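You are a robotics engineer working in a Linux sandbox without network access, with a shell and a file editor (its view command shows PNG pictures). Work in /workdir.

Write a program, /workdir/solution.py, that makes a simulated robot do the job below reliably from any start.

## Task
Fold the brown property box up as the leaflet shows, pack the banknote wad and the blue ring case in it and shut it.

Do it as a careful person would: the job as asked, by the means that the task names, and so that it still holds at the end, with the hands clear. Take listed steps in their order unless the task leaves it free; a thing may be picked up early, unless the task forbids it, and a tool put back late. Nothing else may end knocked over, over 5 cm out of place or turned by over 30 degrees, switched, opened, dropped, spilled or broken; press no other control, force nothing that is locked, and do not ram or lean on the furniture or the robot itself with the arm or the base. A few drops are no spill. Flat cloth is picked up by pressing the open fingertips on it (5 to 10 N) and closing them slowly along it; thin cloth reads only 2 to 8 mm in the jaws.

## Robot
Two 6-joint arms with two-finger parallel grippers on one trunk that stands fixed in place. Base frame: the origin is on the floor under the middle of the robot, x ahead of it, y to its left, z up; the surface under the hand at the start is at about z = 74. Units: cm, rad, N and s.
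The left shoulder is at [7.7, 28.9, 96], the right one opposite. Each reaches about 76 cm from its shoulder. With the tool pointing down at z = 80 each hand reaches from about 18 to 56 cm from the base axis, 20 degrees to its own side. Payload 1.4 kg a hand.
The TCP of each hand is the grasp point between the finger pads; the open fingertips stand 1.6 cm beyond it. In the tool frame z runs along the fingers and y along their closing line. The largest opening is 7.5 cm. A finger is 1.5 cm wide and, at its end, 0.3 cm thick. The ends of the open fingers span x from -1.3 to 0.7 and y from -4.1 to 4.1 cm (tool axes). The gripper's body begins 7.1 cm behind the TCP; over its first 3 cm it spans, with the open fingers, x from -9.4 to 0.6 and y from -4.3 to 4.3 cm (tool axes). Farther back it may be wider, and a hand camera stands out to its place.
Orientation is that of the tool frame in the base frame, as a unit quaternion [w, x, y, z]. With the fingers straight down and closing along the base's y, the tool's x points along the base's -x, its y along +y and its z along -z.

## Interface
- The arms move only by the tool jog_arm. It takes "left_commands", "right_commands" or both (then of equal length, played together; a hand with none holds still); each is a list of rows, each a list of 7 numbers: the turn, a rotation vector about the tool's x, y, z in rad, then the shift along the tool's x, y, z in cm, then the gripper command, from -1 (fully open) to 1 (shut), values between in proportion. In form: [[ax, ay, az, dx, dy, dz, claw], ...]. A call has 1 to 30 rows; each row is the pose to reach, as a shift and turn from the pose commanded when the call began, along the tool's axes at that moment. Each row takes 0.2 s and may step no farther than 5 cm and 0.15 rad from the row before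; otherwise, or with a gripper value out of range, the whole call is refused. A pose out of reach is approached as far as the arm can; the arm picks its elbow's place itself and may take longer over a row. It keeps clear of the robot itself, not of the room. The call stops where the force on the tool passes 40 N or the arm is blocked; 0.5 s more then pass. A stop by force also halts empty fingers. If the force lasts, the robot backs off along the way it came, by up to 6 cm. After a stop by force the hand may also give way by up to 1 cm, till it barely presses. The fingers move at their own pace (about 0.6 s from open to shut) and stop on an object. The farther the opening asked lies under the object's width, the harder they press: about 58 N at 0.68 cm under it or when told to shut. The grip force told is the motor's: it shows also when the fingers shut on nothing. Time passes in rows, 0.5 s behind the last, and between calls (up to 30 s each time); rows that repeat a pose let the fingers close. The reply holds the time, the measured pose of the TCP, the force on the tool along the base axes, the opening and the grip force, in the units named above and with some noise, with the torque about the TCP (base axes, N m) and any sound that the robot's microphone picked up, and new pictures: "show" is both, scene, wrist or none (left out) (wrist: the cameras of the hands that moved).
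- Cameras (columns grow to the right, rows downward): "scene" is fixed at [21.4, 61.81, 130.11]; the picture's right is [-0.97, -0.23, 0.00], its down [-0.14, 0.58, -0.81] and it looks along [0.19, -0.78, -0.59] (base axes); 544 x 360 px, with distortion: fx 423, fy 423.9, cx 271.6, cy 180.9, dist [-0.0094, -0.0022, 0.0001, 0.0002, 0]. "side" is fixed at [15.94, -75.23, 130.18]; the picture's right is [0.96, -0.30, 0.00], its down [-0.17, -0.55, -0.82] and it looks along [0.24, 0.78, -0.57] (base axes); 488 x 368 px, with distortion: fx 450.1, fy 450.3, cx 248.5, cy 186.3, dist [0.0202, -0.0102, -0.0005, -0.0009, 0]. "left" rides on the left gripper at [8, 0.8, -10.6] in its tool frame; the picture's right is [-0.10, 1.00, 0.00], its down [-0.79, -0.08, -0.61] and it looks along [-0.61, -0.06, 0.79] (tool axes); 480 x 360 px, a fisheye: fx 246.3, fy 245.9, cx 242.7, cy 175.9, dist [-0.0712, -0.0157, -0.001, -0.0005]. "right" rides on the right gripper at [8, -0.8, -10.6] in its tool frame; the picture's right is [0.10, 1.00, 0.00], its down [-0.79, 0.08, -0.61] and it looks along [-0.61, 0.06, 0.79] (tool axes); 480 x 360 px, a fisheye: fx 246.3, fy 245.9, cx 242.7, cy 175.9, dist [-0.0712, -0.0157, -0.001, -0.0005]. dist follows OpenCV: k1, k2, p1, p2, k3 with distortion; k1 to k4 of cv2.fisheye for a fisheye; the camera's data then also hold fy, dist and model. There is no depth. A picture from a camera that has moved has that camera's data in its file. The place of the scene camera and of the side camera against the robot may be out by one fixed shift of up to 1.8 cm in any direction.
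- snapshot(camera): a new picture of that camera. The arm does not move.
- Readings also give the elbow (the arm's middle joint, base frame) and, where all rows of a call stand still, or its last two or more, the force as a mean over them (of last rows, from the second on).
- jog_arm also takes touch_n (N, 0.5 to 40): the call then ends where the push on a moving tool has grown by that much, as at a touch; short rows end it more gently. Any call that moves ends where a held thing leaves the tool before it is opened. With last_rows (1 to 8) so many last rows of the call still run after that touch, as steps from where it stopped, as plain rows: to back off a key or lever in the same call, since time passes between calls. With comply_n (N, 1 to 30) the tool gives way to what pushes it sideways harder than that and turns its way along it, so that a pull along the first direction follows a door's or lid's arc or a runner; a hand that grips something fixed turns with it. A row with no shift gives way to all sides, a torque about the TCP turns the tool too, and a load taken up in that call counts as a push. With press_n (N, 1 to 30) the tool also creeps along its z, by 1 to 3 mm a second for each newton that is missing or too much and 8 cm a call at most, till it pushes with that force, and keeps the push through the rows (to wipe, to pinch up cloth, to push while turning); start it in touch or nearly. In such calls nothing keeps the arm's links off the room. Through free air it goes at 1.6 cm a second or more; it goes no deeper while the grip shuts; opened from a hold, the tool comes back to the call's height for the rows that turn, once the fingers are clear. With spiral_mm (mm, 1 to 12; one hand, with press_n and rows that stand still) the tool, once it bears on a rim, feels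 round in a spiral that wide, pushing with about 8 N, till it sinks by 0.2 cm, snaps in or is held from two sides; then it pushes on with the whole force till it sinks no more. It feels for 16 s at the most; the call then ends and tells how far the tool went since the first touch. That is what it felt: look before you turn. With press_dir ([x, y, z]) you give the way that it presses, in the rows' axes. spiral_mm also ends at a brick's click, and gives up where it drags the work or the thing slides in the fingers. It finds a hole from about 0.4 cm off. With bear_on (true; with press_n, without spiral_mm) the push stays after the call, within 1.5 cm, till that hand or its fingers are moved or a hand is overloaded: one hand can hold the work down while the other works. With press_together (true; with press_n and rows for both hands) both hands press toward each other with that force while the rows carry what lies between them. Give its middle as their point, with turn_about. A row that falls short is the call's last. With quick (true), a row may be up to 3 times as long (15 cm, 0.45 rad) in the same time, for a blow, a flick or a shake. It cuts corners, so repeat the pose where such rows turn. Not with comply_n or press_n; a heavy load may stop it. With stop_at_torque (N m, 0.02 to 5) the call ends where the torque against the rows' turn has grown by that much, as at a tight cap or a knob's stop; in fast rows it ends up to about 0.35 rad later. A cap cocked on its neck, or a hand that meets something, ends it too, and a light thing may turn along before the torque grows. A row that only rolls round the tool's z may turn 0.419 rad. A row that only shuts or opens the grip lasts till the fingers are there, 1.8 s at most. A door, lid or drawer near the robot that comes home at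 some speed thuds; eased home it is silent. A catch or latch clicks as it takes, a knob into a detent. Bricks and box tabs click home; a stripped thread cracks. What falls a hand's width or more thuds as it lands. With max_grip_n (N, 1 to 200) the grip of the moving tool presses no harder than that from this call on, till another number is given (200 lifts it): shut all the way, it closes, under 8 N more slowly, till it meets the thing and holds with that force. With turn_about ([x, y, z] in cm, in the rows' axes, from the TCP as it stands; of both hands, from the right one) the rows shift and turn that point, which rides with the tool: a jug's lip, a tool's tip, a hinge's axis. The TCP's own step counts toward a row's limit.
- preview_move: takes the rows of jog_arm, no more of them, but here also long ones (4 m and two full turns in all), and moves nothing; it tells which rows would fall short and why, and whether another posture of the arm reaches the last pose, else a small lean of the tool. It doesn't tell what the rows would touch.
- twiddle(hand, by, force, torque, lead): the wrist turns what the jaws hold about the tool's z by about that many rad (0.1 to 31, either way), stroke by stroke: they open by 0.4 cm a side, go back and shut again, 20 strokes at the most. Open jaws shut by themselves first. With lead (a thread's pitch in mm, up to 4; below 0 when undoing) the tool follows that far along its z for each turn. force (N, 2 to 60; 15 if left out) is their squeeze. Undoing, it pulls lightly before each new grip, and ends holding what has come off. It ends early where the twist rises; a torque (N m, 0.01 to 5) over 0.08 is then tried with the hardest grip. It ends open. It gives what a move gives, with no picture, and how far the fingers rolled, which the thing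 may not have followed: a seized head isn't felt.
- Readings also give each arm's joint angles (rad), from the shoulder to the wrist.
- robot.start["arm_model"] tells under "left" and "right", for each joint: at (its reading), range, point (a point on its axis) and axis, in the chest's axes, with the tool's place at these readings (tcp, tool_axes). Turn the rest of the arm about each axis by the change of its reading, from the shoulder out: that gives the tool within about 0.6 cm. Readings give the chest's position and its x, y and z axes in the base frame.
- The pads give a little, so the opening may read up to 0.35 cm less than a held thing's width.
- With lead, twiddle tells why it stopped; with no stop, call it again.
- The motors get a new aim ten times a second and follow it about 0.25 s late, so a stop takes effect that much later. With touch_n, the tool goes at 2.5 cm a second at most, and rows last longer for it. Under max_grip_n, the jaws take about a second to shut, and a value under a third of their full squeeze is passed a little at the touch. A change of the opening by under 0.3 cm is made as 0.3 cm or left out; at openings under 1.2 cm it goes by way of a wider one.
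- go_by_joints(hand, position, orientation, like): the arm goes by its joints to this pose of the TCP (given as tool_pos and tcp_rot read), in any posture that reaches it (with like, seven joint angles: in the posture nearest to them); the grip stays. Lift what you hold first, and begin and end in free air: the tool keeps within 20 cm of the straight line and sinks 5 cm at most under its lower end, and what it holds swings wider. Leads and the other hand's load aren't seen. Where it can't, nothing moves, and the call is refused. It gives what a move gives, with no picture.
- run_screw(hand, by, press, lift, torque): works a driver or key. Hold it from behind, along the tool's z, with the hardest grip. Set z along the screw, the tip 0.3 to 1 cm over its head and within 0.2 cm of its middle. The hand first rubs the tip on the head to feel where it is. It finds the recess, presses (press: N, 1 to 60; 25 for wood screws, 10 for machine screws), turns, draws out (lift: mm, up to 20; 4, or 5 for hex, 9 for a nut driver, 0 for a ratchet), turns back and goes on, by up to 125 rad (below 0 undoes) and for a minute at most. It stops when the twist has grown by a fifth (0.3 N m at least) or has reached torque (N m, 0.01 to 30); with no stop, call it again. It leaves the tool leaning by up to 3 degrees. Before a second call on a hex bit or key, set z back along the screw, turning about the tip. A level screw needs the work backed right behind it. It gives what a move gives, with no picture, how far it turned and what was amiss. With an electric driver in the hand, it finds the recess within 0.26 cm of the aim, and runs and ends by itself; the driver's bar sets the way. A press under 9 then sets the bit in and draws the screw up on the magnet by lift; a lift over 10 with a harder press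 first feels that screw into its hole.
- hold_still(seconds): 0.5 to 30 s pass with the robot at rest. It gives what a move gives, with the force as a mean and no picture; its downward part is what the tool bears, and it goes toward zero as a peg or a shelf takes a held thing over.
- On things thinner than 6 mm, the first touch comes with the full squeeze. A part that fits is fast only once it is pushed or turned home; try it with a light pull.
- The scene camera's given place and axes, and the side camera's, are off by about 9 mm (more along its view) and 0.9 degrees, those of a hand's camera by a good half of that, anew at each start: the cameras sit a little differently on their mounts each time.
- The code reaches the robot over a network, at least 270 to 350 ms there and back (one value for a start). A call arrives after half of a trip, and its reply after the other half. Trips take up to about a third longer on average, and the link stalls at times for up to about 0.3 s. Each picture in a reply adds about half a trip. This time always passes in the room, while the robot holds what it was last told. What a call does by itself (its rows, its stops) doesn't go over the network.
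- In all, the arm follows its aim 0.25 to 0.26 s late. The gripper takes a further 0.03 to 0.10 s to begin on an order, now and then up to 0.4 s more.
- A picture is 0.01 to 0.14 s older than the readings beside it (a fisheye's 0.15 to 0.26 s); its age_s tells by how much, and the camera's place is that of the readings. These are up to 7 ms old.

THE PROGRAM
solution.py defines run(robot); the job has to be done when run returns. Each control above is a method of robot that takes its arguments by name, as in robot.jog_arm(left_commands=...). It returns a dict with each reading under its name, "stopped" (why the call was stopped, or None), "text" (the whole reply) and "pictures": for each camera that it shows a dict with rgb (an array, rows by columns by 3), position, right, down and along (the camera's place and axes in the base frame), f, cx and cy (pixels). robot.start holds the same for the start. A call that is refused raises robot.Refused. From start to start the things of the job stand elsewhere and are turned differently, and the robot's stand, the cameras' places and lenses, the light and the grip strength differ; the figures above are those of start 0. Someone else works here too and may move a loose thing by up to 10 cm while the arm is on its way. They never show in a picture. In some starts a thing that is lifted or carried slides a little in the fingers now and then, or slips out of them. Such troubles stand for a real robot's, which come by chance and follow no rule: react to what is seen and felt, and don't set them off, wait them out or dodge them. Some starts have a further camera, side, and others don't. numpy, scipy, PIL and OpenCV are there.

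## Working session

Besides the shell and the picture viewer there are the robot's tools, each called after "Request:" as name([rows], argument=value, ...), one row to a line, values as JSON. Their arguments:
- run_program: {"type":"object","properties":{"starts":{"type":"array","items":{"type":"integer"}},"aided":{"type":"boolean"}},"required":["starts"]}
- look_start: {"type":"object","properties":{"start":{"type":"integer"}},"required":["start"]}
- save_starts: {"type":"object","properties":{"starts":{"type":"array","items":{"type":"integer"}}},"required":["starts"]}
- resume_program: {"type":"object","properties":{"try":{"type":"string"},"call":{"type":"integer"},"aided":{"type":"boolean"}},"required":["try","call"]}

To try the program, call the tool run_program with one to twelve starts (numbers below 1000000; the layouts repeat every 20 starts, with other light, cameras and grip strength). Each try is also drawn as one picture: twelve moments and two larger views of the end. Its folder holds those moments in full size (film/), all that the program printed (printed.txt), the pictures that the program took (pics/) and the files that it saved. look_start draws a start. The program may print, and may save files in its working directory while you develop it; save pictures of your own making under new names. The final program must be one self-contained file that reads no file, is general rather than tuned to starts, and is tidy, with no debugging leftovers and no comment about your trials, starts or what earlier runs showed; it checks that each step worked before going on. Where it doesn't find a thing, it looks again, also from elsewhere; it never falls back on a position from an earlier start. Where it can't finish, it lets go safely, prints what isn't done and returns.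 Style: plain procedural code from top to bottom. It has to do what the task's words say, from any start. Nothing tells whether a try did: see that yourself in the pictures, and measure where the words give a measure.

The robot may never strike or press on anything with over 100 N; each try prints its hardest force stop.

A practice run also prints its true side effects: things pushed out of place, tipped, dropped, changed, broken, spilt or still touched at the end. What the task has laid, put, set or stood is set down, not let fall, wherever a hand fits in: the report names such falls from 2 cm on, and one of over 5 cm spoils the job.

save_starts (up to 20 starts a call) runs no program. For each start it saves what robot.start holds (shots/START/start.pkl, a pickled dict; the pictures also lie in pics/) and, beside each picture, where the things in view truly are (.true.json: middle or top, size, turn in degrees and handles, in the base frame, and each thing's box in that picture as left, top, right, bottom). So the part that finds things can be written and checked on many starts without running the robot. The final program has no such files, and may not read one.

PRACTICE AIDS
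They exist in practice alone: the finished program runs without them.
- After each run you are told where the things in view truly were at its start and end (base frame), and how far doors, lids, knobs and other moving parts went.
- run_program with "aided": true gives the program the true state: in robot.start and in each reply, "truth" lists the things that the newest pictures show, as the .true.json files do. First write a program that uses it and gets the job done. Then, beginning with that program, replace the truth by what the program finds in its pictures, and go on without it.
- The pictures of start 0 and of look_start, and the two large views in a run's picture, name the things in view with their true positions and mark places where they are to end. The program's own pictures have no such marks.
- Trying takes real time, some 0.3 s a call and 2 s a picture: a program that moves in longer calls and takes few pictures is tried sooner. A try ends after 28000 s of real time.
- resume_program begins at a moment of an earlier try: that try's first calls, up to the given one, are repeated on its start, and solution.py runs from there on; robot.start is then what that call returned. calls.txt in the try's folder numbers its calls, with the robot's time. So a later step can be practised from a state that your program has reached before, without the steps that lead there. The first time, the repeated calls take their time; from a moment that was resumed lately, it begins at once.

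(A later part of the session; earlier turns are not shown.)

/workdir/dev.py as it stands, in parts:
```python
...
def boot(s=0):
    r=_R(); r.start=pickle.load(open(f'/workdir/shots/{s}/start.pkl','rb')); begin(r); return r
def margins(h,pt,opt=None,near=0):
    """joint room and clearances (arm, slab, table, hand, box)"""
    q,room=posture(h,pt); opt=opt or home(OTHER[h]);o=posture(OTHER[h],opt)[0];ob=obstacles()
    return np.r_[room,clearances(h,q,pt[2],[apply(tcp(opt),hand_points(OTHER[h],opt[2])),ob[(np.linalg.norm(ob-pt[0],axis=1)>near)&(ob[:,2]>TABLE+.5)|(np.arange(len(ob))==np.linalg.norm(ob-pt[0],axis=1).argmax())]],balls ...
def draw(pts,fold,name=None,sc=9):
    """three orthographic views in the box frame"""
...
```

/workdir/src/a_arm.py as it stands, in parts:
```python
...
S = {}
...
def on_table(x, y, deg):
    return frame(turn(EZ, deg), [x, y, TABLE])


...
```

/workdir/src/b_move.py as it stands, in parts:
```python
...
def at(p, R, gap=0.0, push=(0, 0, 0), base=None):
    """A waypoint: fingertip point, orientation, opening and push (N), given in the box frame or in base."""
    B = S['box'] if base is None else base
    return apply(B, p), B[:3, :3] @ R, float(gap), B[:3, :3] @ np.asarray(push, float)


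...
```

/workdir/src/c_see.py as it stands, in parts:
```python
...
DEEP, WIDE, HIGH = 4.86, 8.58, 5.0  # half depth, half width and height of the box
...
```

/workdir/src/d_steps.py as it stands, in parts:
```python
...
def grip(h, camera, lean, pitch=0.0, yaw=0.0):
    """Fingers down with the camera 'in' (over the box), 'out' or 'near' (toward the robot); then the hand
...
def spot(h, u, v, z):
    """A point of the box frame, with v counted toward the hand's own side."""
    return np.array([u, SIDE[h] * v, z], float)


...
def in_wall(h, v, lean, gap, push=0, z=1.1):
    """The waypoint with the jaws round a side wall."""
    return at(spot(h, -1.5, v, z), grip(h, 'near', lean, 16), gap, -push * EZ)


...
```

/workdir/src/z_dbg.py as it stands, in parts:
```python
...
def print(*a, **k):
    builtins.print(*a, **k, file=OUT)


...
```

```bash
cd /workdir && cat src/c_see.py; cat sum.sh last.sh dry.py
```

```text
# ---------------------------------------------------------------- the box

CARD = 0.15
DEEP, WIDE, HIGH = 4.86, 8.58, 5.0  # half depth, half width and height of the box
EAR, WING = 8.35, 7.8  # v of the creases of the ears and the lid's wings
LID = 9.47


def both_halves(half):
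    return half + [(u, -v) for u, v in half[::-1] if v]


def list_panels():
    """name: (parent, point on the crease, its axis, outline), all on the flat blank."""
    panels = {
        'floor': (None, (DEEP, 0), EY, both_halves([(-DEEP, WIDE), (DEEP, WIDE)])),
        'front': ('floor', (-DEEP, 0), EY, both_halves([(-8.8, 0), (-9.1, 0.7), (-9.86, 1), (-9.86, EAR), (-DEEP, EAR)])),
        'back': ('floor', (DEEP, 0), -EY, both_halves([(DEEP, EAR), (9.86, EAR)])),
        'lid': ('back', (9.86, 0), -EY, both_halves([(9.86, WING), (19.33, WING)])),
        'tuck': ('lid', (19.33, 0), -EY, both_halves([(19.33, 7.35), (22.2, 7.35), (22.9, 7.15), (23.6, 6.5), (23.85, 5.7)]))}
    ear = [(5.1, EAR), (5.1, 12.4), (5.5, 12.8), (8.1, 12.8), (9.65, 10.2), (9.65, EAR)]
    wing = [(10.1, WING), (10.2, 8.5), (10.9, 9.75), (12.4, 11.05), (14.1, 12.0), (17.38, 12.0), (18.93, WING)]
    for h in HANDS:
        s = SIDE[h]
        for name, parent, v, outline in [
                ('outer', 'floor', WIDE, [(-4.9, WIDE), (-4.9, 13.58), (4.9, 13.58), (4.9, WIDE)]),
                ('top', h + ' outer', 13.58, [(-4.62, 13.58), (-4.62, 14.05), (4.62, 14.05), (4.62, 13.58)]),
                ('inner', h + ' top', 14.05, [(-4.62, 14.05), (-4.33, 18.85), (4.33, 18.85), (4.62, 14.05)]),
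                ('front ear', 'front', EAR, [(-u, v) for u, v in ear[::-1]]),
                ('back ear', 'back', EAR, ear),
                ('wing', 'lid', WING, wing)]:
            panels[f'{h} {name}'] = (parent, (0, s * v), s * EX, [(a, s * b) for a, b in outline[::int(s)]])
    return {name: (parent, np.r_[point, CARD], axis, np.c_[outline, np.full(len(outline), CARD / 2)])
            for name, (parent, point, axis, outline) in panels.items()}


PANELS = list_panels()


def panel_poses(fold):
    poses = {None: np.eye(4)}
    for name, (parent, point, axis, _) in PANELS.items():
        poses[name] = poses[parent] @ hinge(point, axis, np.radians(fold[name]))
    return poses


def rim(outline, spacing=0.4):
    """Points along a closed outline that runs clockwise, and the way it runs there."""
    points, ways = [], []
    for a, b in zip(outline, np.roll(outline, -1, 0)):
        length = np.linalg.norm(b - a)
        if length > 1:
            for s in np.linspace(0.3, length - 0.3, int(length / spacing)):
                points.append(a + s * (b - a) / length)
                ways.append((b - a) / length)
    return np.array(points).reshape(-1, 3), np.array(ways).reshape(-1, 3)


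def blank_rim():
    """The rim of the flat blank, where bare table lies beside it."""
    outlines = [panel[3] for panel in PANELS.values()]
    points, ways = (np.vstack(part) for part in zip(*map(rim, outlines)))
    free = [all(cv2.pointPolygonTest(o[:, :2].astype(np.float32), (u, v), False) < 0 for o in outlines)
            for u, v, _ in points + 0.5 * np.cross(EZ, ways)]
    return points[free] + CARD / 2 * EZ, ways[free]


BLANK_RIM = blank_rim()


# ---------------------------------------------------------------- pictures

def given_pose(picture):
    axes = np.array([picture['right'], picture['down'], picture['along']]).T
    return frame(Rotation.from_matrix(axes).as_matrix(), picture['position'])


def camera_pose(view, error=None, slip=None):
    name = view['name']
    slip = nudge((slip or S['slip'])[name])
    if name not in HANDS:
        return view['given'] @ slip
    return true_pose(name, view['joints'][name], error) @ S['mount'][name] @ slip


def project(view, T, P):
    """Pixels of the points P in a camera at T; far off the picture for points it cannot see."""
    x, y, z = np.moveaxis((np.asarray(P, float) - T[:3, 3]) @ T[:3, :3], -1, 0)
    k = view['dist']
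    r = np.hypot(x, y) + 1e-12
    angle = np.arctan2(r, z)
    if view['fisheye']:
        t2 = np.minimum(angle, 1.25) ** 2
        d = angle * (1 + t2 * (k[0] + t2 * (k[1] + t2 * (k[2] + t2 * k[3]))))
    else:
        d = np.tan(np.minimum(angle, 1.4))
        r2 = np.minimum(d * d, 1.0)
        d = d * (1 + r2 * (k[0] + r2 * (k[1] + r2 * k[4])))
    return np.stack([d * x / r, d * y / r], -1) * view['focal'] + view['centre']


def sample(image, pixels, order=1):
    return map_coordinates(image, [pixels[..., 1], pixels[..., 0]], order=order)


def make_view(name, picture):
    """A picture with its lens, the robot's posture, its hue (higher on card than on wood) and where that is warm."""
    rgb = cv2.GaussianBlur(np.asarray(picture['rgb'], np.float32), (0, 0), 0.7)
    red, green, blue = np.moveaxis(rgb, -1, 0)
    warm = (red - blue > 25) & (red - blue > 0.17 * red)
    return dict(name=name, given=given_pose(picture), fisheye=picture.get('model') == 'fisheye',
                dist=np.r_[picture.get('dist', []), np.zeros(5)], centre=np.array([picture['cx'], picture['cy']]),
                focal=np.array([picture['f'], picture.get('fy', picture['f'])]),
                joints={h: joints(h) for h in HANDS}, gaps={h: gap_of(h) for h in HANDS}, rgb=rgb,
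                hue=(green - blue / 2) / (np.abs(red - blue / 2) + 3), warm=cv2.erode(warm.astype(np.uint8), np.ones((3, 3))))


def look(*names):
    return [make_view(name, S['robot'].snapshot(camera=name)['pictures'][name]) for name in names]


def unhidden(view):
    """1 where neither hand nor arm can be in the picture."""
    T = camera_pose(view)
    mask = np.ones(view['hue'].shape, np.uint8)
    for h in HANDS:
        pose, points = true_pose(h, view['joints'][h]), apply(stand(h, S['error'][h]), chain(h, view['joints'][h])[2])
        pieces = [apply(pose, piece) for piece in hand_pieces(h, view['gaps'][h])]
        if h == view['name']:
            pieces = pieces[:-2]
        else:
            ball = corners(*[(-3.2, 3.2)] * 3)
            pieces += [np.vstack([a + ball, b + ball]) for a, b in zip(points[1:4], points[2:5])]
            pieces.append(apply(pose, corners((-1, 8), (-1, 1), (-15, -12))))
        for piece in pieces:
            pixels = project(view, T, piece)
            if ((piece - T[:3, 3]) @ T[:3, 2]).min() > 0.5:
                cv2.fillConvexPoly(mask, cv2.convexHull(pixels.round().astype(np.int32)), 0)
    return cv2.erode(mask, np.ones((7, 7)))


def plan_view(view, image, origin, size, pitch, z=TABLE):
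    """The image laid on a level plane; rows run along y, columns along x."""
    x, y = np.meshgrid(origin[0] + pitch * np.arange(size[0]), origin[1] + pitch * np.arange(size[1]))
    pixels = project(view, camera_pose(view), np.stack([x, y, np.full(x.shape, z)], -1))
    return cv2.remap(image.astype(np.float32), pixels.astype(np.float32), None, cv2.INTER_LINEAR)


# ---------------------------------------------------------------- the flat blank, which also calibrates the arms

AREA = ((0.0, -70.0), (200, 280), 0.5)  # origin, size and pitch of the map on which things are sought
SURVEY = [(30, 20, 5, 0), (37, 22, 30, 5), (37, 34, 25, -15), (34, 13, 20, 0)]  # x, y, pitch and yaw of the hands


def card_map(view):
    """On the table's plane: up to 1 where the picture shows card, down to -1 where it shows wood."""
    valid = plan_view(view, view['warm'] * unhidden(view), *AREA) > 0.99
    hue = plan_view(view, view['hue'], *AREA)
    valid &= hue > 0.4
    if valid.sum() < 500:
        return np.zeros_like(hue)
    return (np.clip((hue - np.percentile(hue[valid], 45) - 0.07) / 0.05, -1, 1) * valid).astype(np.float32)


def match_blank(card, angles, near=None):
    """The place (x, y, degrees) at which the blank's shape fits the map best, and how well (up to 1)."""
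    (x0, y0), _, pitch = AREA
    best = (-np.inf, None)
    for angle in angles:
        shape = np.zeros((121, 121), np.uint8)
        for panel in PANELS.values():
            cv2.fillPoly(shape, [((panel[3] @ turn(EZ, angle).T)[:, :2] / pitch + 60).round().astype(np.int32)], 1)
        ring = cv2.dilate(shape, cv2.getStructuringElement(cv2.MORPH_ELLIPSE, (15, 15))) - shape
        score = cv2.filter2D(card, -1, (shape / shape.sum() - ring / ring.sum()) / 2, borderType=cv2.BORDER_CONSTANT)
        y, x = np.indices(score.shape) * pitch + np.array([y0, x0])[:, None, None]
        if near is not None:
            score[np.hypot(x - near[0], y - near[1]) > 12] = -np.inf
        k = np.unravel_index(score.argmax(), score.shape)
        if score[k] > best[0]:
            best = (score[k], np.array([x[k], y[k], angle]))
    return best


def rim_edges(view, T, usable, span):
    """For the rim's points: the nearby step from card to wood, the normal in the picture, whether one is found."""
    points, ways = BLANK_RIM
    pixels = project(view, T, points)
    along = unit(project(view, T, points + 0.01 * ways) - pixels)
    normals = np.c_[along[:, 1], -along[:, 0]]
    steps = np.arange(-span - 2, span + 2.1, 0.5)
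    lines = pixels[:, None] + steps[None, :, None] * normals[:, None]
    hue = sample(view['hue'], lines)
    drop = (hue[:, :-4] - hue[:, 4:]) * sample(usable, lines, 0)[:, 2:-2]
    i, k = np.arange(len(points)), drop[:, 1:-1].argmax(1) + 1
    before, peak, after = drop[i, k - 1], drop[i, k], drop[i, k + 1]
    found = (peak > 0.03) & (before > 0) & (after > 0) & (hue[i, k + 4] > 0.35)
    shift = steps[k + 2] + 0.25 * np.clip((after - before) / (2 * peak - before - after + 1e-9), -1, 1)
    return pixels + shift[:, None] * normals, normals, found


def fit_blank(view, T, spans):
    """The camera's pose in the blank's frame, with its weights, or None where the rim is not seen well."""
    red, _, blue = np.moveaxis(view['rgb'], -1, 0)
    usable = cv2.erode(((red > 35) & (red > blue + 10)).astype(np.uint8), np.ones((5, 5))) * unhidden(view)
    for span in spans:
        edges, normals, found = rim_edges(view, T, usable, span)
        if found.sum() < 60:
            return None

        def misfit(x):
            off = ((project(view, T @ nudge(x), BLANK_RIM[0][found]) - edges[found]) * normals[found]).sum(1)
            return np.r_[off, 0.1 * x]
        fit = least_squares(misfit, np.zeros(6), loss='cauchy', f_scale=span / 5, max_nfev=20)
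        T = T @ nudge(fit.x)
    close = np.abs(fit.fun[:-6]) < 1.0
    if close.sum() < 60 or close.mean() < 0.7:
        return None
    spread = 1.5 * np.linalg.inv(fit.jac.T @ fit.jac) + np.diag([0.1] * 3 + [0.05] * 3) ** 2
    return T, np.linalg.cholesky(np.linalg.inv(spread)).T


def note_fingertips(view):
    """Finds the open fingertips, dark against the brightest background that the hand's camera has had."""
    h = view['name']
    bright = S['bright'][h] = np.maximum(S['bright'].get(h, 0), view['rgb'][..., 0])
    S['tips'][h] = []
    for s in (1, -1):
        point = np.array([0.6, s * 3.9, 1.52])
        x, y = project(view, S['mount'][h], point).round().astype(int)
        patch = cv2.resize(bright[y - 28:y + 28, x - 28:x + 28], None, fx=4, fy=4, interpolation=cv2.INTER_LINEAR)
        dark, light = np.percentile(patch, [2, 70])
        count, labels = cv2.connectedComponents((patch < (dark + light) / 2).astype(np.uint8))
        rows, columns = np.nonzero(labels == np.bincount(labels[-1], minlength=2)[1:].argmax() + 1)
        if count > 1 and dark < 0.65 * light and rows.min() > 8 and np.ptp(columns[rows < rows.min() + 20]) < 48:
            apex = np.array([columns[rows < rows.min() + 6].mean(), rows.min()])
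            S['tips'][h].append((point, (apex + 0.5) / 4 - 0.5 + [x - 28, y - 28]))


def calibrate():
    """Fits the arms' errors, the cameras' mounts and the blank's places to all the views of the flat blank."""
    names = list(S['slip'])
    lens = {view['name']: view for view in S['views']}
    spread = np.concatenate([[0.5, 0.6, 0.7, 2.5, 2.5, 2.5, 0.5, 0.5, 0.3, 1, 1, 0.5]] * 2
                            + [[0.35] * 6 if name in HANDS else [0.7] * 3 + [1.2] * 3 for name in names])

    def unpack(x):
        errors, slips, places = np.split(x, [24, len(spread)])
        return dict(zip(HANDS, errors.reshape(2, 12))), dict(zip(names, slips.reshape(-1, 6))), list(places.reshape(-1, 3))

    def misfit(x):
        error, slip, places = unpack(x)
        parts = [0.7 * x[:len(spread)] / spread]
        for view in S['views']:
            D = inv(on_table(*places[view['place']]) @ view['fit']) @ camera_pose(view, error, slip)
            parts.append(view['weights'] @ np.r_[np.degrees(cv2.Rodrigues(D[:3, :3])[0][:, 0]), D[:3, 3]])
        for h in sorted(set(S['tips']) & set(lens)):
            parts += [(project(lens[h], S['mount'][h] @ nudge(slip[h]), point) - pixel) / 0.7 for point, pixel in S['tips'][h]]
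        return np.concatenate(parts)
    x = np.concatenate([S['error'][h] for h in HANDS] + [S['slip'][name] for name in names] + S['places'])
    fit = least_squares(misfit, x, loss='soft_l1', f_scale=2, max_nfev=20, ftol=1e-3)
    postures = {h: posture(h, S['want'][h], joints(h))[0] for h in HANDS}
    S['error'], S['slip'], S['places'] = unpack(fit.x)
    S['box'] = on_table(*S['places'][-1])
    for h in HANDS:
        S['want'][h] = waypoint(true_pose(h, postures[h]), S['want'][h][2])
    note('calibrate', len(S['views']), np.sqrt(np.mean(fit.fun ** 2)), S['places'][-1], {h: len(t) for h, t in S['tips'].items()})


def add_view(view, tolerance=2.0):
    """Fits the flat blank in a view and keeps the result for calibrate(). Farther off than the tolerance, it has moved."""
    place = S['places'][-1]
    spans = np.maximum(3, (1.0 if view['name'] in HANDS else 0.5) * np.array([24, 16, 10, 6, 4, 3]))
    if view['name'] in HANDS and view['gaps'][view['name']] > OPEN - 0.1:
        note_fingertips(view)
    fit = tolerance <= 2 and fit_blank(view, inv(on_table(*place)) @ camera_pose(view), spans)
    if not fit:
        rough = match_blank(card_map(view), place[2] + np.arange(-36, 37, 3), place)[1]
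        fit = fit_blank(view, inv(on_table(*rough)) @ camera_pose(view), spans)
    if not fit:
        return False
    seen = camera_pose(view) @ inv(fit[0])
    if abs(seen[2, 3] - TABLE) > tolerance + 1:
        return False
    if np.linalg.norm(place_of(inv(seen) @ on_table(*place)) * [1, 1, 0.25]) > tolerance:
        note('BLANK MOVED', place, place_of(seen))
        S['places'].append(place_of(seen))
        S['box'] = on_table(*place_of(seen))
    kept = {key: value for key, value in view.items() if key not in ('rgb', 'hue', 'warm')}
    S['views'].append(dict(kept, fit=fit[0], weights=fit[1], place=len(S['places']) - 1))
    return True


def find_blank():
    """Looks over the table from several places until the blank is found. Gives the views."""
    views = [make_view(name, picture) for name, picture in S['now']['pictures'].items()] + survey(0)
    for k in range(1, len(SURVEY)):
        views += survey(k)
        cards = np.array([card_map(view) for view in views])
        score, place = match_blank(cards.sum(0) / np.maximum((cards != 0).sum(0), 1).astype(np.float32), range(-180, 180, 5))
        note('blank', score, place)
        S['places'], S['views'] = [place], []
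        if score > 0.3 and sum([add_view(view, 9) for view in views]) >= 3:
            calibrate()
            return views
    raise Failed('the flat box was not found')


def study_blank(poses):
    """Views the flat blank from several poses of each hand and calibrates on them."""
    for h in HANDS:
        mirror = np.array([1, SIDE[h], 1])
        travel(OTHER[h], home(OTHER[h]))
        for p, z, x in poses:
            point = at(p * mirror, aim(z * mirror, x * mirror), OPEN, base=frame(p=S['box'][:3, 3]))
            if roomy(h, point):
                travel(h, point, rest=2)
                seen = add_view(look(h)[0])
                if not seen: note('study failed', h, p)
    calibrate()


def obstacles():
    """Points on the box as it stands."""
    poses = panel_poses(S['fold'])
    return np.vstack([apply(S['box'] @ poses[name], np.vstack([outline, rim(outline, 1.5)[0], outline.mean(0)]))
                      for name, (_, _, _, outline) in PANELS.items()])


def survey(k):
    """Pictures of the table from all cameras, with the hands at the k-th place to look from."""
    x, y, pitch, yaw = SURVEY[k]
    points = {h: at([x, SIDE[h] * y, TABLE + 22], grip(h, 'near', 0, pitch, yaw), OPEN, base=np.eye(4)) for h in HANDS}
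    if 'leaflet' in S:
        for h in HANDS:
            travel(h, points[h], rest=2)
    else:
        swing({h: [points[h]] for h in HANDS}, rest=2)
    return look(*S['slip'])


#!/bin/bash
# sum.sh [runprefix]: troubles of all tries of the last run
D=$(ls -d /workdir/runs/$1* | tail -1)
for d in ${D%_start*}_start*; do echo "## ${d##*/} pry $(grep -h '\] pry' $d/out.txt | sed 's/.*\] pry \[[^]]*\] \([0-9.]*\).*/\1/' | tr '\n' ' ') seat $(grep -ho 'seated [-0-9]*' $d/out.txt | cut -c8- | tr '\n' ' ') looks $(grep -c '\] see' $d/out.txt) minq $(grep -ho 'see q[0-9.]*' $d/out.txt | sort | head -1 | cut -c6-)"
grep -h -E 'Trying|Not done|is folded|WRONG|MOVED|tight|>>|Error| < |study failed' $d/out.txt | grep -v "'heard: click'\]" | cut -c1-200; done
#!/bin/bash
# last.sh [width] [grep pattern]: output of all tries of the last run
D=$(ls -d /workdir/runs/* | tail -1); ln -sfn $D /workdir/L
for d in ${D%_start*}_start*; do echo "## ${d##*/}"; grep -v -e '^$' -e '== before' $d/out.txt | grep -E "${2:-.}" | cut -c1-${1:-220}; done
#!/usr/bin/env python3
# kinematic dry run of src/*.py: dry.py start[,start..] [laststage]   (ALL=1 lists every move)
import sys,collections,glob,pickle,os,builtins
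def one(start,last):
    G={'__name__':'sol','FIRST':None,'LAST':last,'RESUME':None};exec(compile(''.join(open(f).read() for f in sorted(glob.glob('/workdir/src/*.py'))),'solution.py','exec'),G);np=G['np'];S=G['S']
    worst={};rows=[0,0]
    def play(paths,**k):
        plans={h:G['commands'](h,p) for h,p in paths.items()}
        q={h:G['joints'](h) for h in G['HANDS']}
        f=sys._getframe(1);tr=[];rows[0]+=1;rows[1]+=len(next(iter(paths.values())))
        while f.f_code.co_name not in('run','work'):
            if f.f_code.co_name not in('go','swing','<lambda>','<listcomp>'): tr.append(f'{f.f_code.co_name}:{f.f_lineno}')
            f=f.f_back
        qc={h:G['ik'](h,S['cmd'][h],q[h])[0] for h in q}
        if 'leaflet' in S: things,sur=G['obstacles'](),G['surroundings']()
        for i,row in enumerate(zip(*paths.values())):
            for h,pt in zip(paths,row):
                q[h],room=G['posture'](h,pt,q[h]);o=G['OTHER'][h]
                qc[h]=G['ik'](h,plans[h][i][0],qc[h])[0]
                if 'leaflet' not in S or i%2 and i<len(paths[h])-1: continue
                c=np.r_[room*10,G['clearances'](h,q[h],pt[2],[G['apply'](G['true_pose'](o,q[o]),G['hand_points'](o,S['want'][o][2])),things[np.linalg.norm(things-pt[0],axis=1)>5],sur],G['balls'](o,q[o]))]
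                c[[1,2,4]]=np.minimum(c[[1,2,4]],G['clearances'](h,qc[h],pt[2],[G['apply'](G['true_pose'](o,qc[o]),G['hand_points'](o,S['want'][o][2]))],G['balls'](o,qc[o]))[[0,1,3]])
                if tr[0].split(':')[0] in('pick','put_aside','set_down','pack'): c[6]=9
                if not tr[0].startswith('travel'): c[5]=9
                key=h[0]+' '+'<'.join(tr[:3] if tr[0].startswith('travel') else tr[:2]);worst[key]=np.minimum(worst.get(key,c),c)
        for h in paths:
            S['want'][h]=paths[h][-1];S['cmd'][h]=plans[h][-1][0];S['way'][h]=np.zeros(6);S['torque'][h]=np.zeros(6)
            j=np.zeros(7);j[G['LIVE']]=q[h];S['now'][h+'_joint angles']=j;S['now'][h+'_finger_gap']=paths[h][-1][2]
        S['heard']='click'
    G['play']=play;G['checkpoint']=lambda s,a,u:u is not None or '_'.join([s.__name__]+[x[0] for x in a])==last
    exec(open('/workdir/dry_stubs.py').read(),G)
    class R: Refused=KeyError;hold_still=lambda **k:dict(S['now'],text='',pictures={})
    R.start=pickle.load(open(f'/workdir/shots/{start}/start.pkl','rb'))
    os.chdir('/tmp');G['run'](R);out=f'== {start} moves,rows {rows}\n'
    for k,c in worst.items():
        if os.environ.get('ALL') or c[0]<.3 or c[1]<0.8 or c[2]<0.8 or c[3]<-0.7 or c[4]<0.6 or c[5]<0.3 or c[6]<0.8: out+=f'{k} {c.round(1)}\n'
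    return out+G['OUT'].getvalue()[-600:]
if __name__=='__main__':
    import multiprocessing as mp
    print('room*10,arm,slab,table,hand,box,things')
    for o in mp.Pool(2).starmap(one,[(int(s),(sys.argv[2:]+[None])[0]) for s in sys.argv[1].split(',')]): print(o.strip())
```

```bash
cd /workdir && grep -v -e '\] f ' -e lags runs/071_start6/out.txt | tail -32 | cut -c1-330; cat tr.py; cat ed.py; cat dry_stubs.py
```

```text
[325] nudged box [37.8, -0.2, 74.1] y0 t0 back=92.2 front=88.9 | r tip [ 5.51 -6.64  3.85] err [ 0.21 -0.14 -0.15] gap 0.0
[326] left back=79.9
[331] up box [37.9, 0.1, 74.1] y0 t0 RI=5.6 RO=88.4 RT=6.3 | r tip [-1.46 -9.36  5.45] err [ 0.04 -0.06 -0.  ] gap 5.25
[338] rolled  | r tip [-1.35 -7.46  2.19] err [0.82 0.55 0.63] gap 2.05
[340] >> ['stopped in row 1 (right hand): the held thing left the tool; the commanded pose is now the measured one']
[348] >> ['right hand out of reach, approached as far as the arm can: row 3 (row 3: the arm would meet the other arm; short by 0.3 cm and 0.052 rad)', 'heard: click']
Trying to roll the right wall in: a move was cut short.
[348] play:318 < go:342 < seat_tab:1635 < roll_side:1666
[348] == before recover box [38.0, 0.8, 74.4] y1 t2 RI=93.1 RT=87.6
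[349] >> ['right hand out of reach, approached as far as the arm can: row 4 (row 4: the arm would meet the other arm; short by 2.2 cm and 0.017 rad)', 'the right forearm leant on something, up to 8 N']
Trying to roll the right wall in: a move was cut short.
[349] play:318 < go:342 < let_go:1158 < clear_hands:1813
[349] == before recover box [37.6, 1.3, 74.1] y1 t0 RT=86.3
[350] >> ['right hand out of reach, approached as far as the arm can: row 1 (row 1: the arm would meet the other arm; short by 0.8 cm and 0.017 rad)', 'the left forearm leant on something, up to 4 N']
Trying to roll the right wall in: a move was cut short.
[350] play:318 < go:342 < let_go:1158 < clear_hands:1813
[350] == before recover 
[351] >> ['right hand out of reach, approached as far as the arm can: row 1 (row 1: the arm would meet the other arm; short by 0.8 cm and 0.017 rad)', 'the left forearm leant on something, up to 4 N']
Trying to roll the right wall in: a move was cut short.
[351] play:318 < go:342 < let_go:1158 < clear_hands:1813
[351] == before recover 
[352] >> ['right hand out of reach, approached as far as the arm can: row 1 (row 1: the arm would meet the other arm; short by 0.8 cm and 0.017 rad)', 'the left forearm leant on something, up to 5 N']
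Trying to roll the right wall in: a move was cut short.
[352] play:318 < go:342 < let_go:1158 < clear_hands:1813
Not done: roll the right wall in, roll the left wall in, pack the banknote wad, pack the ring case, shut the lid.
[353] >> ['right hand out of reach, approached as far as the arm can: row 1 (row 1: the arm would meet the other arm; short by 0.8 cm and 0.017 rad)', 'the left forearm leant on something, up to 4 N']
Trying to clear the hands: a move was cut short.
[354] >> ['right hand out of reach, approached as far as the arm can: row 1 (row 1: the arm would meet the other arm; short by 0.8 cm and 0.017 rad)', 'the left forearm leant on something, up to 5 N']
Trying to clear the hands: a move was cut short.
[355] >> ['right hand out of reach, approached as far as the arm can: row 1 (row 1: the arm would meet the other arm; short by 0.8 cm and 0.017 rad)', 'the left forearm leant on something, up to 5 N']
Trying to clear the hands: a move was cut short.
[355] END cpu 61 
# tr.py run from to : per call tips in the true box frame, and folds
import sys
from dev import *
import glob
run=sorted(glob.glob(f'/workdir/runs/{sys.argv[1]}*'))[-1]
L=pickle.load(open(run+'/log.pkl','rb'))
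cks=sorted((pickle.load(open(f,'rb')) for f in glob.glob(run+'/ck_*.pkl')),key=lambda c:c[0])
c0=cks[0][0];a,b=int(sys.argv[2]),int(sys.argv[3]);hs=[h for h in HANDS if len(sys.argv)<5 or h[0] in sys.argv[4]]
S.update([c for c in cks if c[0]<=a][-1][1]);old={}
for i,e in enumerate(L):
    n=c0+i+1
    if 'S' in e: S.update(pickle.loads(e['S']))
    if a<=n<=b and e['call']!='snapshot':
        S['now']=e;T={t['name']:t for t in e.get('truth') or []}
        f={''.join(w[0] for w in k[19:].split()).upper():t['now'] for k,t in T.items() if 'moves' in t}
        bx=T.get('brown property box',{})
        print(n,*[f"{h[0]} {tip(h)} g{gap_of(h)} F{np.array(e[h+'_force'])}" for h in hs],bx.get('centre'),bx.get('yaw'),bx.get('tilt'),{k:v for k,v in f.items() if abs(v-old.get(k,0))>.5})
        old.update(f)
def sub(f,*pairs):
    f='/workdir/src/'+f if '/' not in f else f
    s=open(f).read()
    for a,b in zip(pairs[::2],pairs[1::2]):
        assert a in s,(f,a)
        s=s.replace(a,b)
    open(f,'w').write(s)
def func(f,text):
    """replace (or append) top-level functions"""
    import re
    f='/workdir/src/'+f if '/' not in f else f
    s=open(f).read()
    for blk in re.split(r'\n(?=def )','\n'+text.strip())[1:]:
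        name=re.match(r'def (\w+)',blk)[1]
        m=re.search(r'^def '+name+r'\(.*?(?=^[^\s)]|\Z)',s,re.S|re.M)
        s=s[:m.start()]+blk.rstrip()+'\n\n\n'+s[m.end():] if m else s.rstrip()+'\n\n\n'+blk.rstrip()+'\n\n\n'
    open(f,'w').write(s)
import os
_note=note
def note(*a):
    if a[0] in os.environ.get('N','tight route').split(','): _note(*a)
def rep(*a): pass
def look(*a): return []
def trace_edges(v,_f=trace_edges): return v and _f(v)
def felt(h): return np.array([0,-5.*SIDE[h],0])
_av,_fb,_fi,_fs,_cal=add_view,find_blank,find_item,fit_shape,calibrate
def add_view(v,t=2): return (_av(v,t) or True) if v else True
def plan_places(_f=plan_places):
    global look,fit_item,find_item,fit_shape,calibrate
    _f()
    look=lambda *a:[None]
    fit_item=lambda v,n,p:(1,S['items'][n])
    find_item=lambda *a:None
    fit_shape=lambda v,s,g,d:(g,0*g,1)
    def calibrate(): S['box']=on_table(*S['places'][-1])
def study_blank(p,_f=study_blank):
    global look
    look=lambda *a:[None];_f(p)
def judge(v,g,d,s,sp,q): return s,q
def holds(h): return True
def gap_of(h):
    g=S['now'][h+'_finger_gap'];c=sys._getframe(1)
    return c.f_locals['width'] if c.f_code.co_name=='pick' else max(g,0.14)
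```

```bash
cd /workdir && cat dev.py; nproc; free -g | head -2; ls runs | tail -30
```

```text
# offline helpers: from dev import *
import glob as _g, pickle, json, sys
exec(''.join(open(f).read() for f in sorted(_g.glob('/workdir/src/[a-y]*.py'))))
np.set_printoptions(precision=2, suppress=True, linewidth=220)
def note(*a): print(*a)
def rep(*a): pass
class _R: pass
def boot(s=0):
    r=_R(); r.start=pickle.load(open(f'/workdir/shots/{s}/start.pkl','rb')); begin(r); return r
def margins(h,pt,opt=None,near=0):
    """joint room and clearances (arm, slab, table, hand, box)"""
    q,room=posture(h,pt); opt=opt or home(OTHER[h]);o=posture(OTHER[h],opt)[0];ob=obstacles()
    return np.r_[room,clearances(h,q,pt[2],[apply(tcp(opt),hand_points(OTHER[h],opt[2])),ob[(np.linalg.norm(ob-pt[0],axis=1)>near)&(ob[:,2]>TABLE+.5)|(np.arange(len(ob))==np.linalg.norm(ob-pt[0],axis=1).argmax())]],balls(OTHER[h],o))]
def draw(pts,fold,name=None,sc=9):
    """three orthographic views in the box frame"""
    Bi=inv(S['box']);po=panel_poses({**{k:0 for k in PANELS},**fold});ims=[]
    for a,b in ((-EY,EZ),(EX,EZ),(-EY,EX)):
        im=np.full((36*sc,52*sc,3),255,np.uint8);oy=32*sc if b is EZ else 19*sc
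        px=lambda P:np.c_[26*sc+sc*P@a,oy-sc*P@b].round().astype(np.int32)
        for k,p in PANELS.items(): cv2.polylines(im,[px(apply(po[k],p[3]))],True,(0,110,170),1,cv2.LINE_AA)
        for h,pt in pts.items():
            col=(200,0,0) if h=='left' else (0,130,0)
            for pc in hand_pieces(h,pt[2]): cv2.polylines(im,[cv2.convexHull(px(apply(Bi@tcp(pt),pc)))],True,col,1,cv2.LINE_AA)
            for x in np.c_[balls(h,posture(h,pt)[0])][9:13]: cv2.circle(im,tuple(map(int,px(apply(Bi,x[None,:3]))[0])),int(x[3]*sc),col,1,cv2.LINE_AA)
        if a is EX: cv2.polylines(im,[cv2.convexHull(px(apply(Bi,corners((0,16.7),(0,),(79.8,86.1)))))],True,(0,0,0),1)
        ims.append(im)
    o=np.hstack(ims)
    if name: cv2.imwrite(name,o)
    return o
def load_run(run):
    """the pictures of a dev run as (view, state, truth, file)"""
    S['balance']={};L=pickle.load(open(run+'/log.pkl','rb'));fs=sorted(f for f in _g.glob(run+'/pics/*.png') if '/000_' not in f);out=[]
    es=[(e,n) for e in L for n in sorted(e['pics'])]
    for (e,n),f in zip(es,fs[len(fs)-len(es):]):
        assert f.endswith(n+'.png'),(f,n)
        st=pickle.loads(e['S']);S.update(st);S.setdefault('balance',{});c=json.load(open(f[:-3]+'json'));c['rgb']=cv2.imread(f)[...,::-1]
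        out.append((make_view(n,c),st,{t['name']:t for t in e.get('truth') or []},f))
    return out
def true_place(T):
    b=T['brown property box'];c=np.array(b['centre'][:2]);a=b['yaw']+90
    l,r=T.get('brown property box left outer wall'),T.get('brown property box right outer wall')
    if l and r: d=np.array(l['pivot'])-r['pivot'];a=np.clip(np.degrees(np.arctan2(-d[0],d[1])),a-.5,a+.5)
    return np.r_[c,a]
exec(open('/workdir/src/z_dbg.py').read().split('def print')[0].replace('OUT = io','_OUT = io'))
def groups(run):
    """lists of pictures taken together: (views, state, truth, files)"""
    import glob
    run=sorted(glob.glob(f'/workdir/runs/{run}*'))[-1];out=[];last=None
    for v,st,T,f in load_run(run):
        t=st['now']['t']
        if t!=last: out.append(([],st,{},[]))
        out[-1][0].append(v);out[-1][2].update(T);out[-1][3].append(f);last=t
    return out
def overlay(view,shape,state,col=(0,255,0),im=None):
    im=np.ascontiguousarray(view['rgb'][...,::-1].astype(np.uint8)) if im is None else im
    for p in sight(view,view['pose'],shape,state)[1]: cv2.circle(im,tuple((p*4).round().astype(int)),4,col,-1,cv2.LINE_AA,2)
    return im
def tile(ims,cols,name='m.png',sc=1):
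    H=max(i.shape[0] for i in ims);W=max(i.shape[1] for i in ims);M=np.zeros((-(-len(ims)//cols)*H,cols*W,3),np.uint8)
    for k,i in enumerate(ims): M[k//cols*H:k//cols*H+i.shape[0],k%cols*W:k%cols*W+i.shape[1]]=i
    cv2.imwrite(name,cv2.resize(M,None,fx=sc,fy=sc,interpolation=cv2.INTER_AREA))
2
               total        used        free      shared  buff/cache   available
Mem:               3           0           3           0           0           3
059_start13
060_start13
061_start13
062_start13
063_start15
063_start2
063_start5
064_start15
064_start2
064_start5
065_start13
065_start2
066_start2
067_start2
068_start2
069_start1
069_start13
069_start15
069_start2
069_start5
069_start7
070_start1
071_start0
071_start12
071_start15
071_start16
071_start3
071_start4
071_start6
071_start8
```

```bash
cd /workdir && export OMP_NUM_THREADS=1 OPENBLAS_NUM_THREADS=1; grep -E '^\[(33[89]|34[0-8])\]' runs/071_start6/out.txt | cut -c1-200; echo; for r in 070_start1 069_start1 069_start7 069_start13; do echo "## $r"; grep -E 'f shut|f out|f in|seated|click' runs/$r/out.txt | cut -c1-170 | head -16; done
```

```text
[338] f [-1.5 -7.6  2.2] err [0.1 0.1 0. ] g2.05 F[-0. -0. -2.] RBE=93.2 RI=73.8
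[338] rolled  | r tip [-1.35 -7.46  2.19] err [0.82 0.55 0.63] gap 2.05
[340] >> ['stopped in row 1 (right hand): the held thing left the tool; the commanded pose is now the measured one']
[341] f shut box [37.9, 0.3, 74.1] y1 t0 RBE=90 RFE=89.9 RI=111 RT=69.5 | r tip [-1.27 -8.13  1.33] err [ 0.23 -0.23  0.23] gap 0.82
[342] f out RI=117 RO=89.8 RT=57.5 | r tip [-1.2  -7.65  1.42] err [0.3  0.35 0.32] gap 1.06
[344] f in 0 box [37.9, 0.4, 74.2] y1 t1 LO=-0.4 RI=111 RT=69.2 | r tip [-1.18 -7.89  1.33] err [0.32 0.46 0.23] gap 0.56
[345] f in -7 box [37.9, 0.5, 74.1] y1 t0 RI=108 RT=72.4 | r tip [-1.22 -7.73  1.36] err [0.28 0.67 0.26] gap 0.63
[346] f in -14 box [38.0, 0.7, 74.3] y1 t1 LO=1.2 RI=99.2 RT=81.4 | r tip [-1.12 -7.8   1.64] err [0.38 0.7  0.54] gap 0.92
[347] f in -19 box [38.0, 0.7, 74.3] y1 t2 back=82 RI=94.5 RT=86.2 | r tip [-1.09 -7.8   1.84] err [0.41 0.85 0.74] gap 1.19
[348] >> ['right hand out of reach, approached as far as the arm can: row 3 (row 3: the arm would meet the other arm; short by 0.3 cm and 0.052 rad)', 'heard: click']
[348] play:318 < go:342 < seat_tab:1635 < roll_side:1666
[348] == before recover box [38.0, 0.8, 74.4] y1 t2 RI=93.1 RT=87.6

## 070_start1
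[325] >> ['heard: click']
[360] >> ['heard: click']
## 069_start1
[305] f shut LBE=90.1 LFE=90 LI=109 LO=90.5 LT=71 | l tip [-1.42  8.26  1.19] err [0.08 0.36 0.09] gap 0.89
[306] f out LI=118 LT=61.8 | l tip [-1.4   8.01  1.23] err [ 0.1  -0.09  0.13] gap 0.65
[308] f out back=81.6 LI=113 LT=66.8 | l tip [-1.84  8.03  0.41] err [-0.34 -0.07 -0.69] gap 0.65
[310] f out LI=113 LT=66.7 | l tip [-1.9   8.1   0.28] err [-0.4  -0.   -0.82] gap 0.64
seat_tab:1602 < roll_side:1625 < <lambda>:1747 Failed('the left wall did not click home')
## 069_start7
[311] f shut box [43.6, -1.0, 74.1] y-1 t0 back=80.6 LBE=90.1 LFE=90 LI=114 LT=66.4 | l tip [-1.21  7.98  1.44] err [0.29 0.08 0.34] gap 0.83
[312] f out LI=115 LT=65 | l tip [-1.11  7.85  1.34] err [ 0.39 -0.25  0.24] gap 0.68
[314] f out  | l tip [-1.17  7.87  0.95] err [ 0.33 -0.23 -0.15] gap 0.66
[316] f out LI=112 LT=68.6 | l tip [-1.36  7.91  0.58] err [ 0.14 -0.19 -0.52] gap 0.66
seat_tab:1602 < roll_side:1625 < <lambda>:1747 Failed('the left wall did not click home')
## 069_start13
[315] f shut LBE=90.1 LFE=90 LI=110 LO=90.5 LT=70.6 | l tip [-1.45  8.32  1.29] err [0.05 0.42 0.19] gap 0.91
[316] f out LI=111 LT=69.5 | l tip [-1.47  8.13  1.18] err [0.03 0.03 0.08] gap 0.65
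[318] f out LI=106 LT=74.8 | l tip [-2.02  8.14  0.39] err [-0.52  0.04 -0.71] gap 0.65
[320] f out LI=106 LT=74.6 | l tip [-2.06  8.21  0.35] err [-0.56  0.11 -0.75] gap 0.65
seat_tab:1602 < roll_side:1625 < <lambda>:1747 Failed('the left wall did not click home')
```

```bash
cd /workdir && export OMP_NUM_THREADS=1 OPENBLAS_NUM_THREADS=1; cat > _t.py <<'E'
from dev import *
boot(6)
S['fold'].update({'back':80,'front':88})
for x in (38,43):
  S['box']=on_table(x,0,0)
  for lean in (35,42,48):
    o=at(spot('left',-DEEP,4,2.4),grip('left','out',lean,2),0)
    print(x,lean,'holder',margins('left',o)[[0,2,3]],[margins('right',in_wall('right',v,l,0),o)[[1,4]].round(1).tolist() for v,l in ((8.4,-7),(8.5,-14),(8.65,-19),(8.8,-24))])
S['box']=on_table(38,0,0)
draw({'left':at(spot('left',-DEEP,4,2.4),grip('left','out',35,2),0),'right':in_wall('right',8.65,-19,0)},S['fold'],'m.png',sc=7)
E
python3 _t.py
```

```text
38 35 holder [ 0.82 12.06  2.05] [[2.3, 3.3], [0.4, 1.3], [-0.4, 0.2], [-0.8, -1.3]]
38 42 holder [ 0.75 12.08  1.99] [[4.5, 4.4], [2.4, 2.3], [1.3, 1.0], [-0.0, -0.3]]
38 48 holder [ 0.69 12.11  1.94] [[5.7, 5.2], [3.5, 3.1], [2.2, 1.6], [1.0, 0.4]]
43 35 holder [ 1.03 17.06  2.05] [[3.0, 3.6], [0.9, 1.8], [-0.1, 0.4], [-0.6, -1.1]]
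43 42 holder [ 0.92 17.08  1.99] [[5.2, 4.9], [3.0, 2.8], [1.7, 1.5], [0.2, -0.0]]
43 48 holder [ 0.82 16.68  1.94] [[6.2, 5.6], [4.1, 3.6], [2.7, 2.2], [1.2, 0.8]]
```

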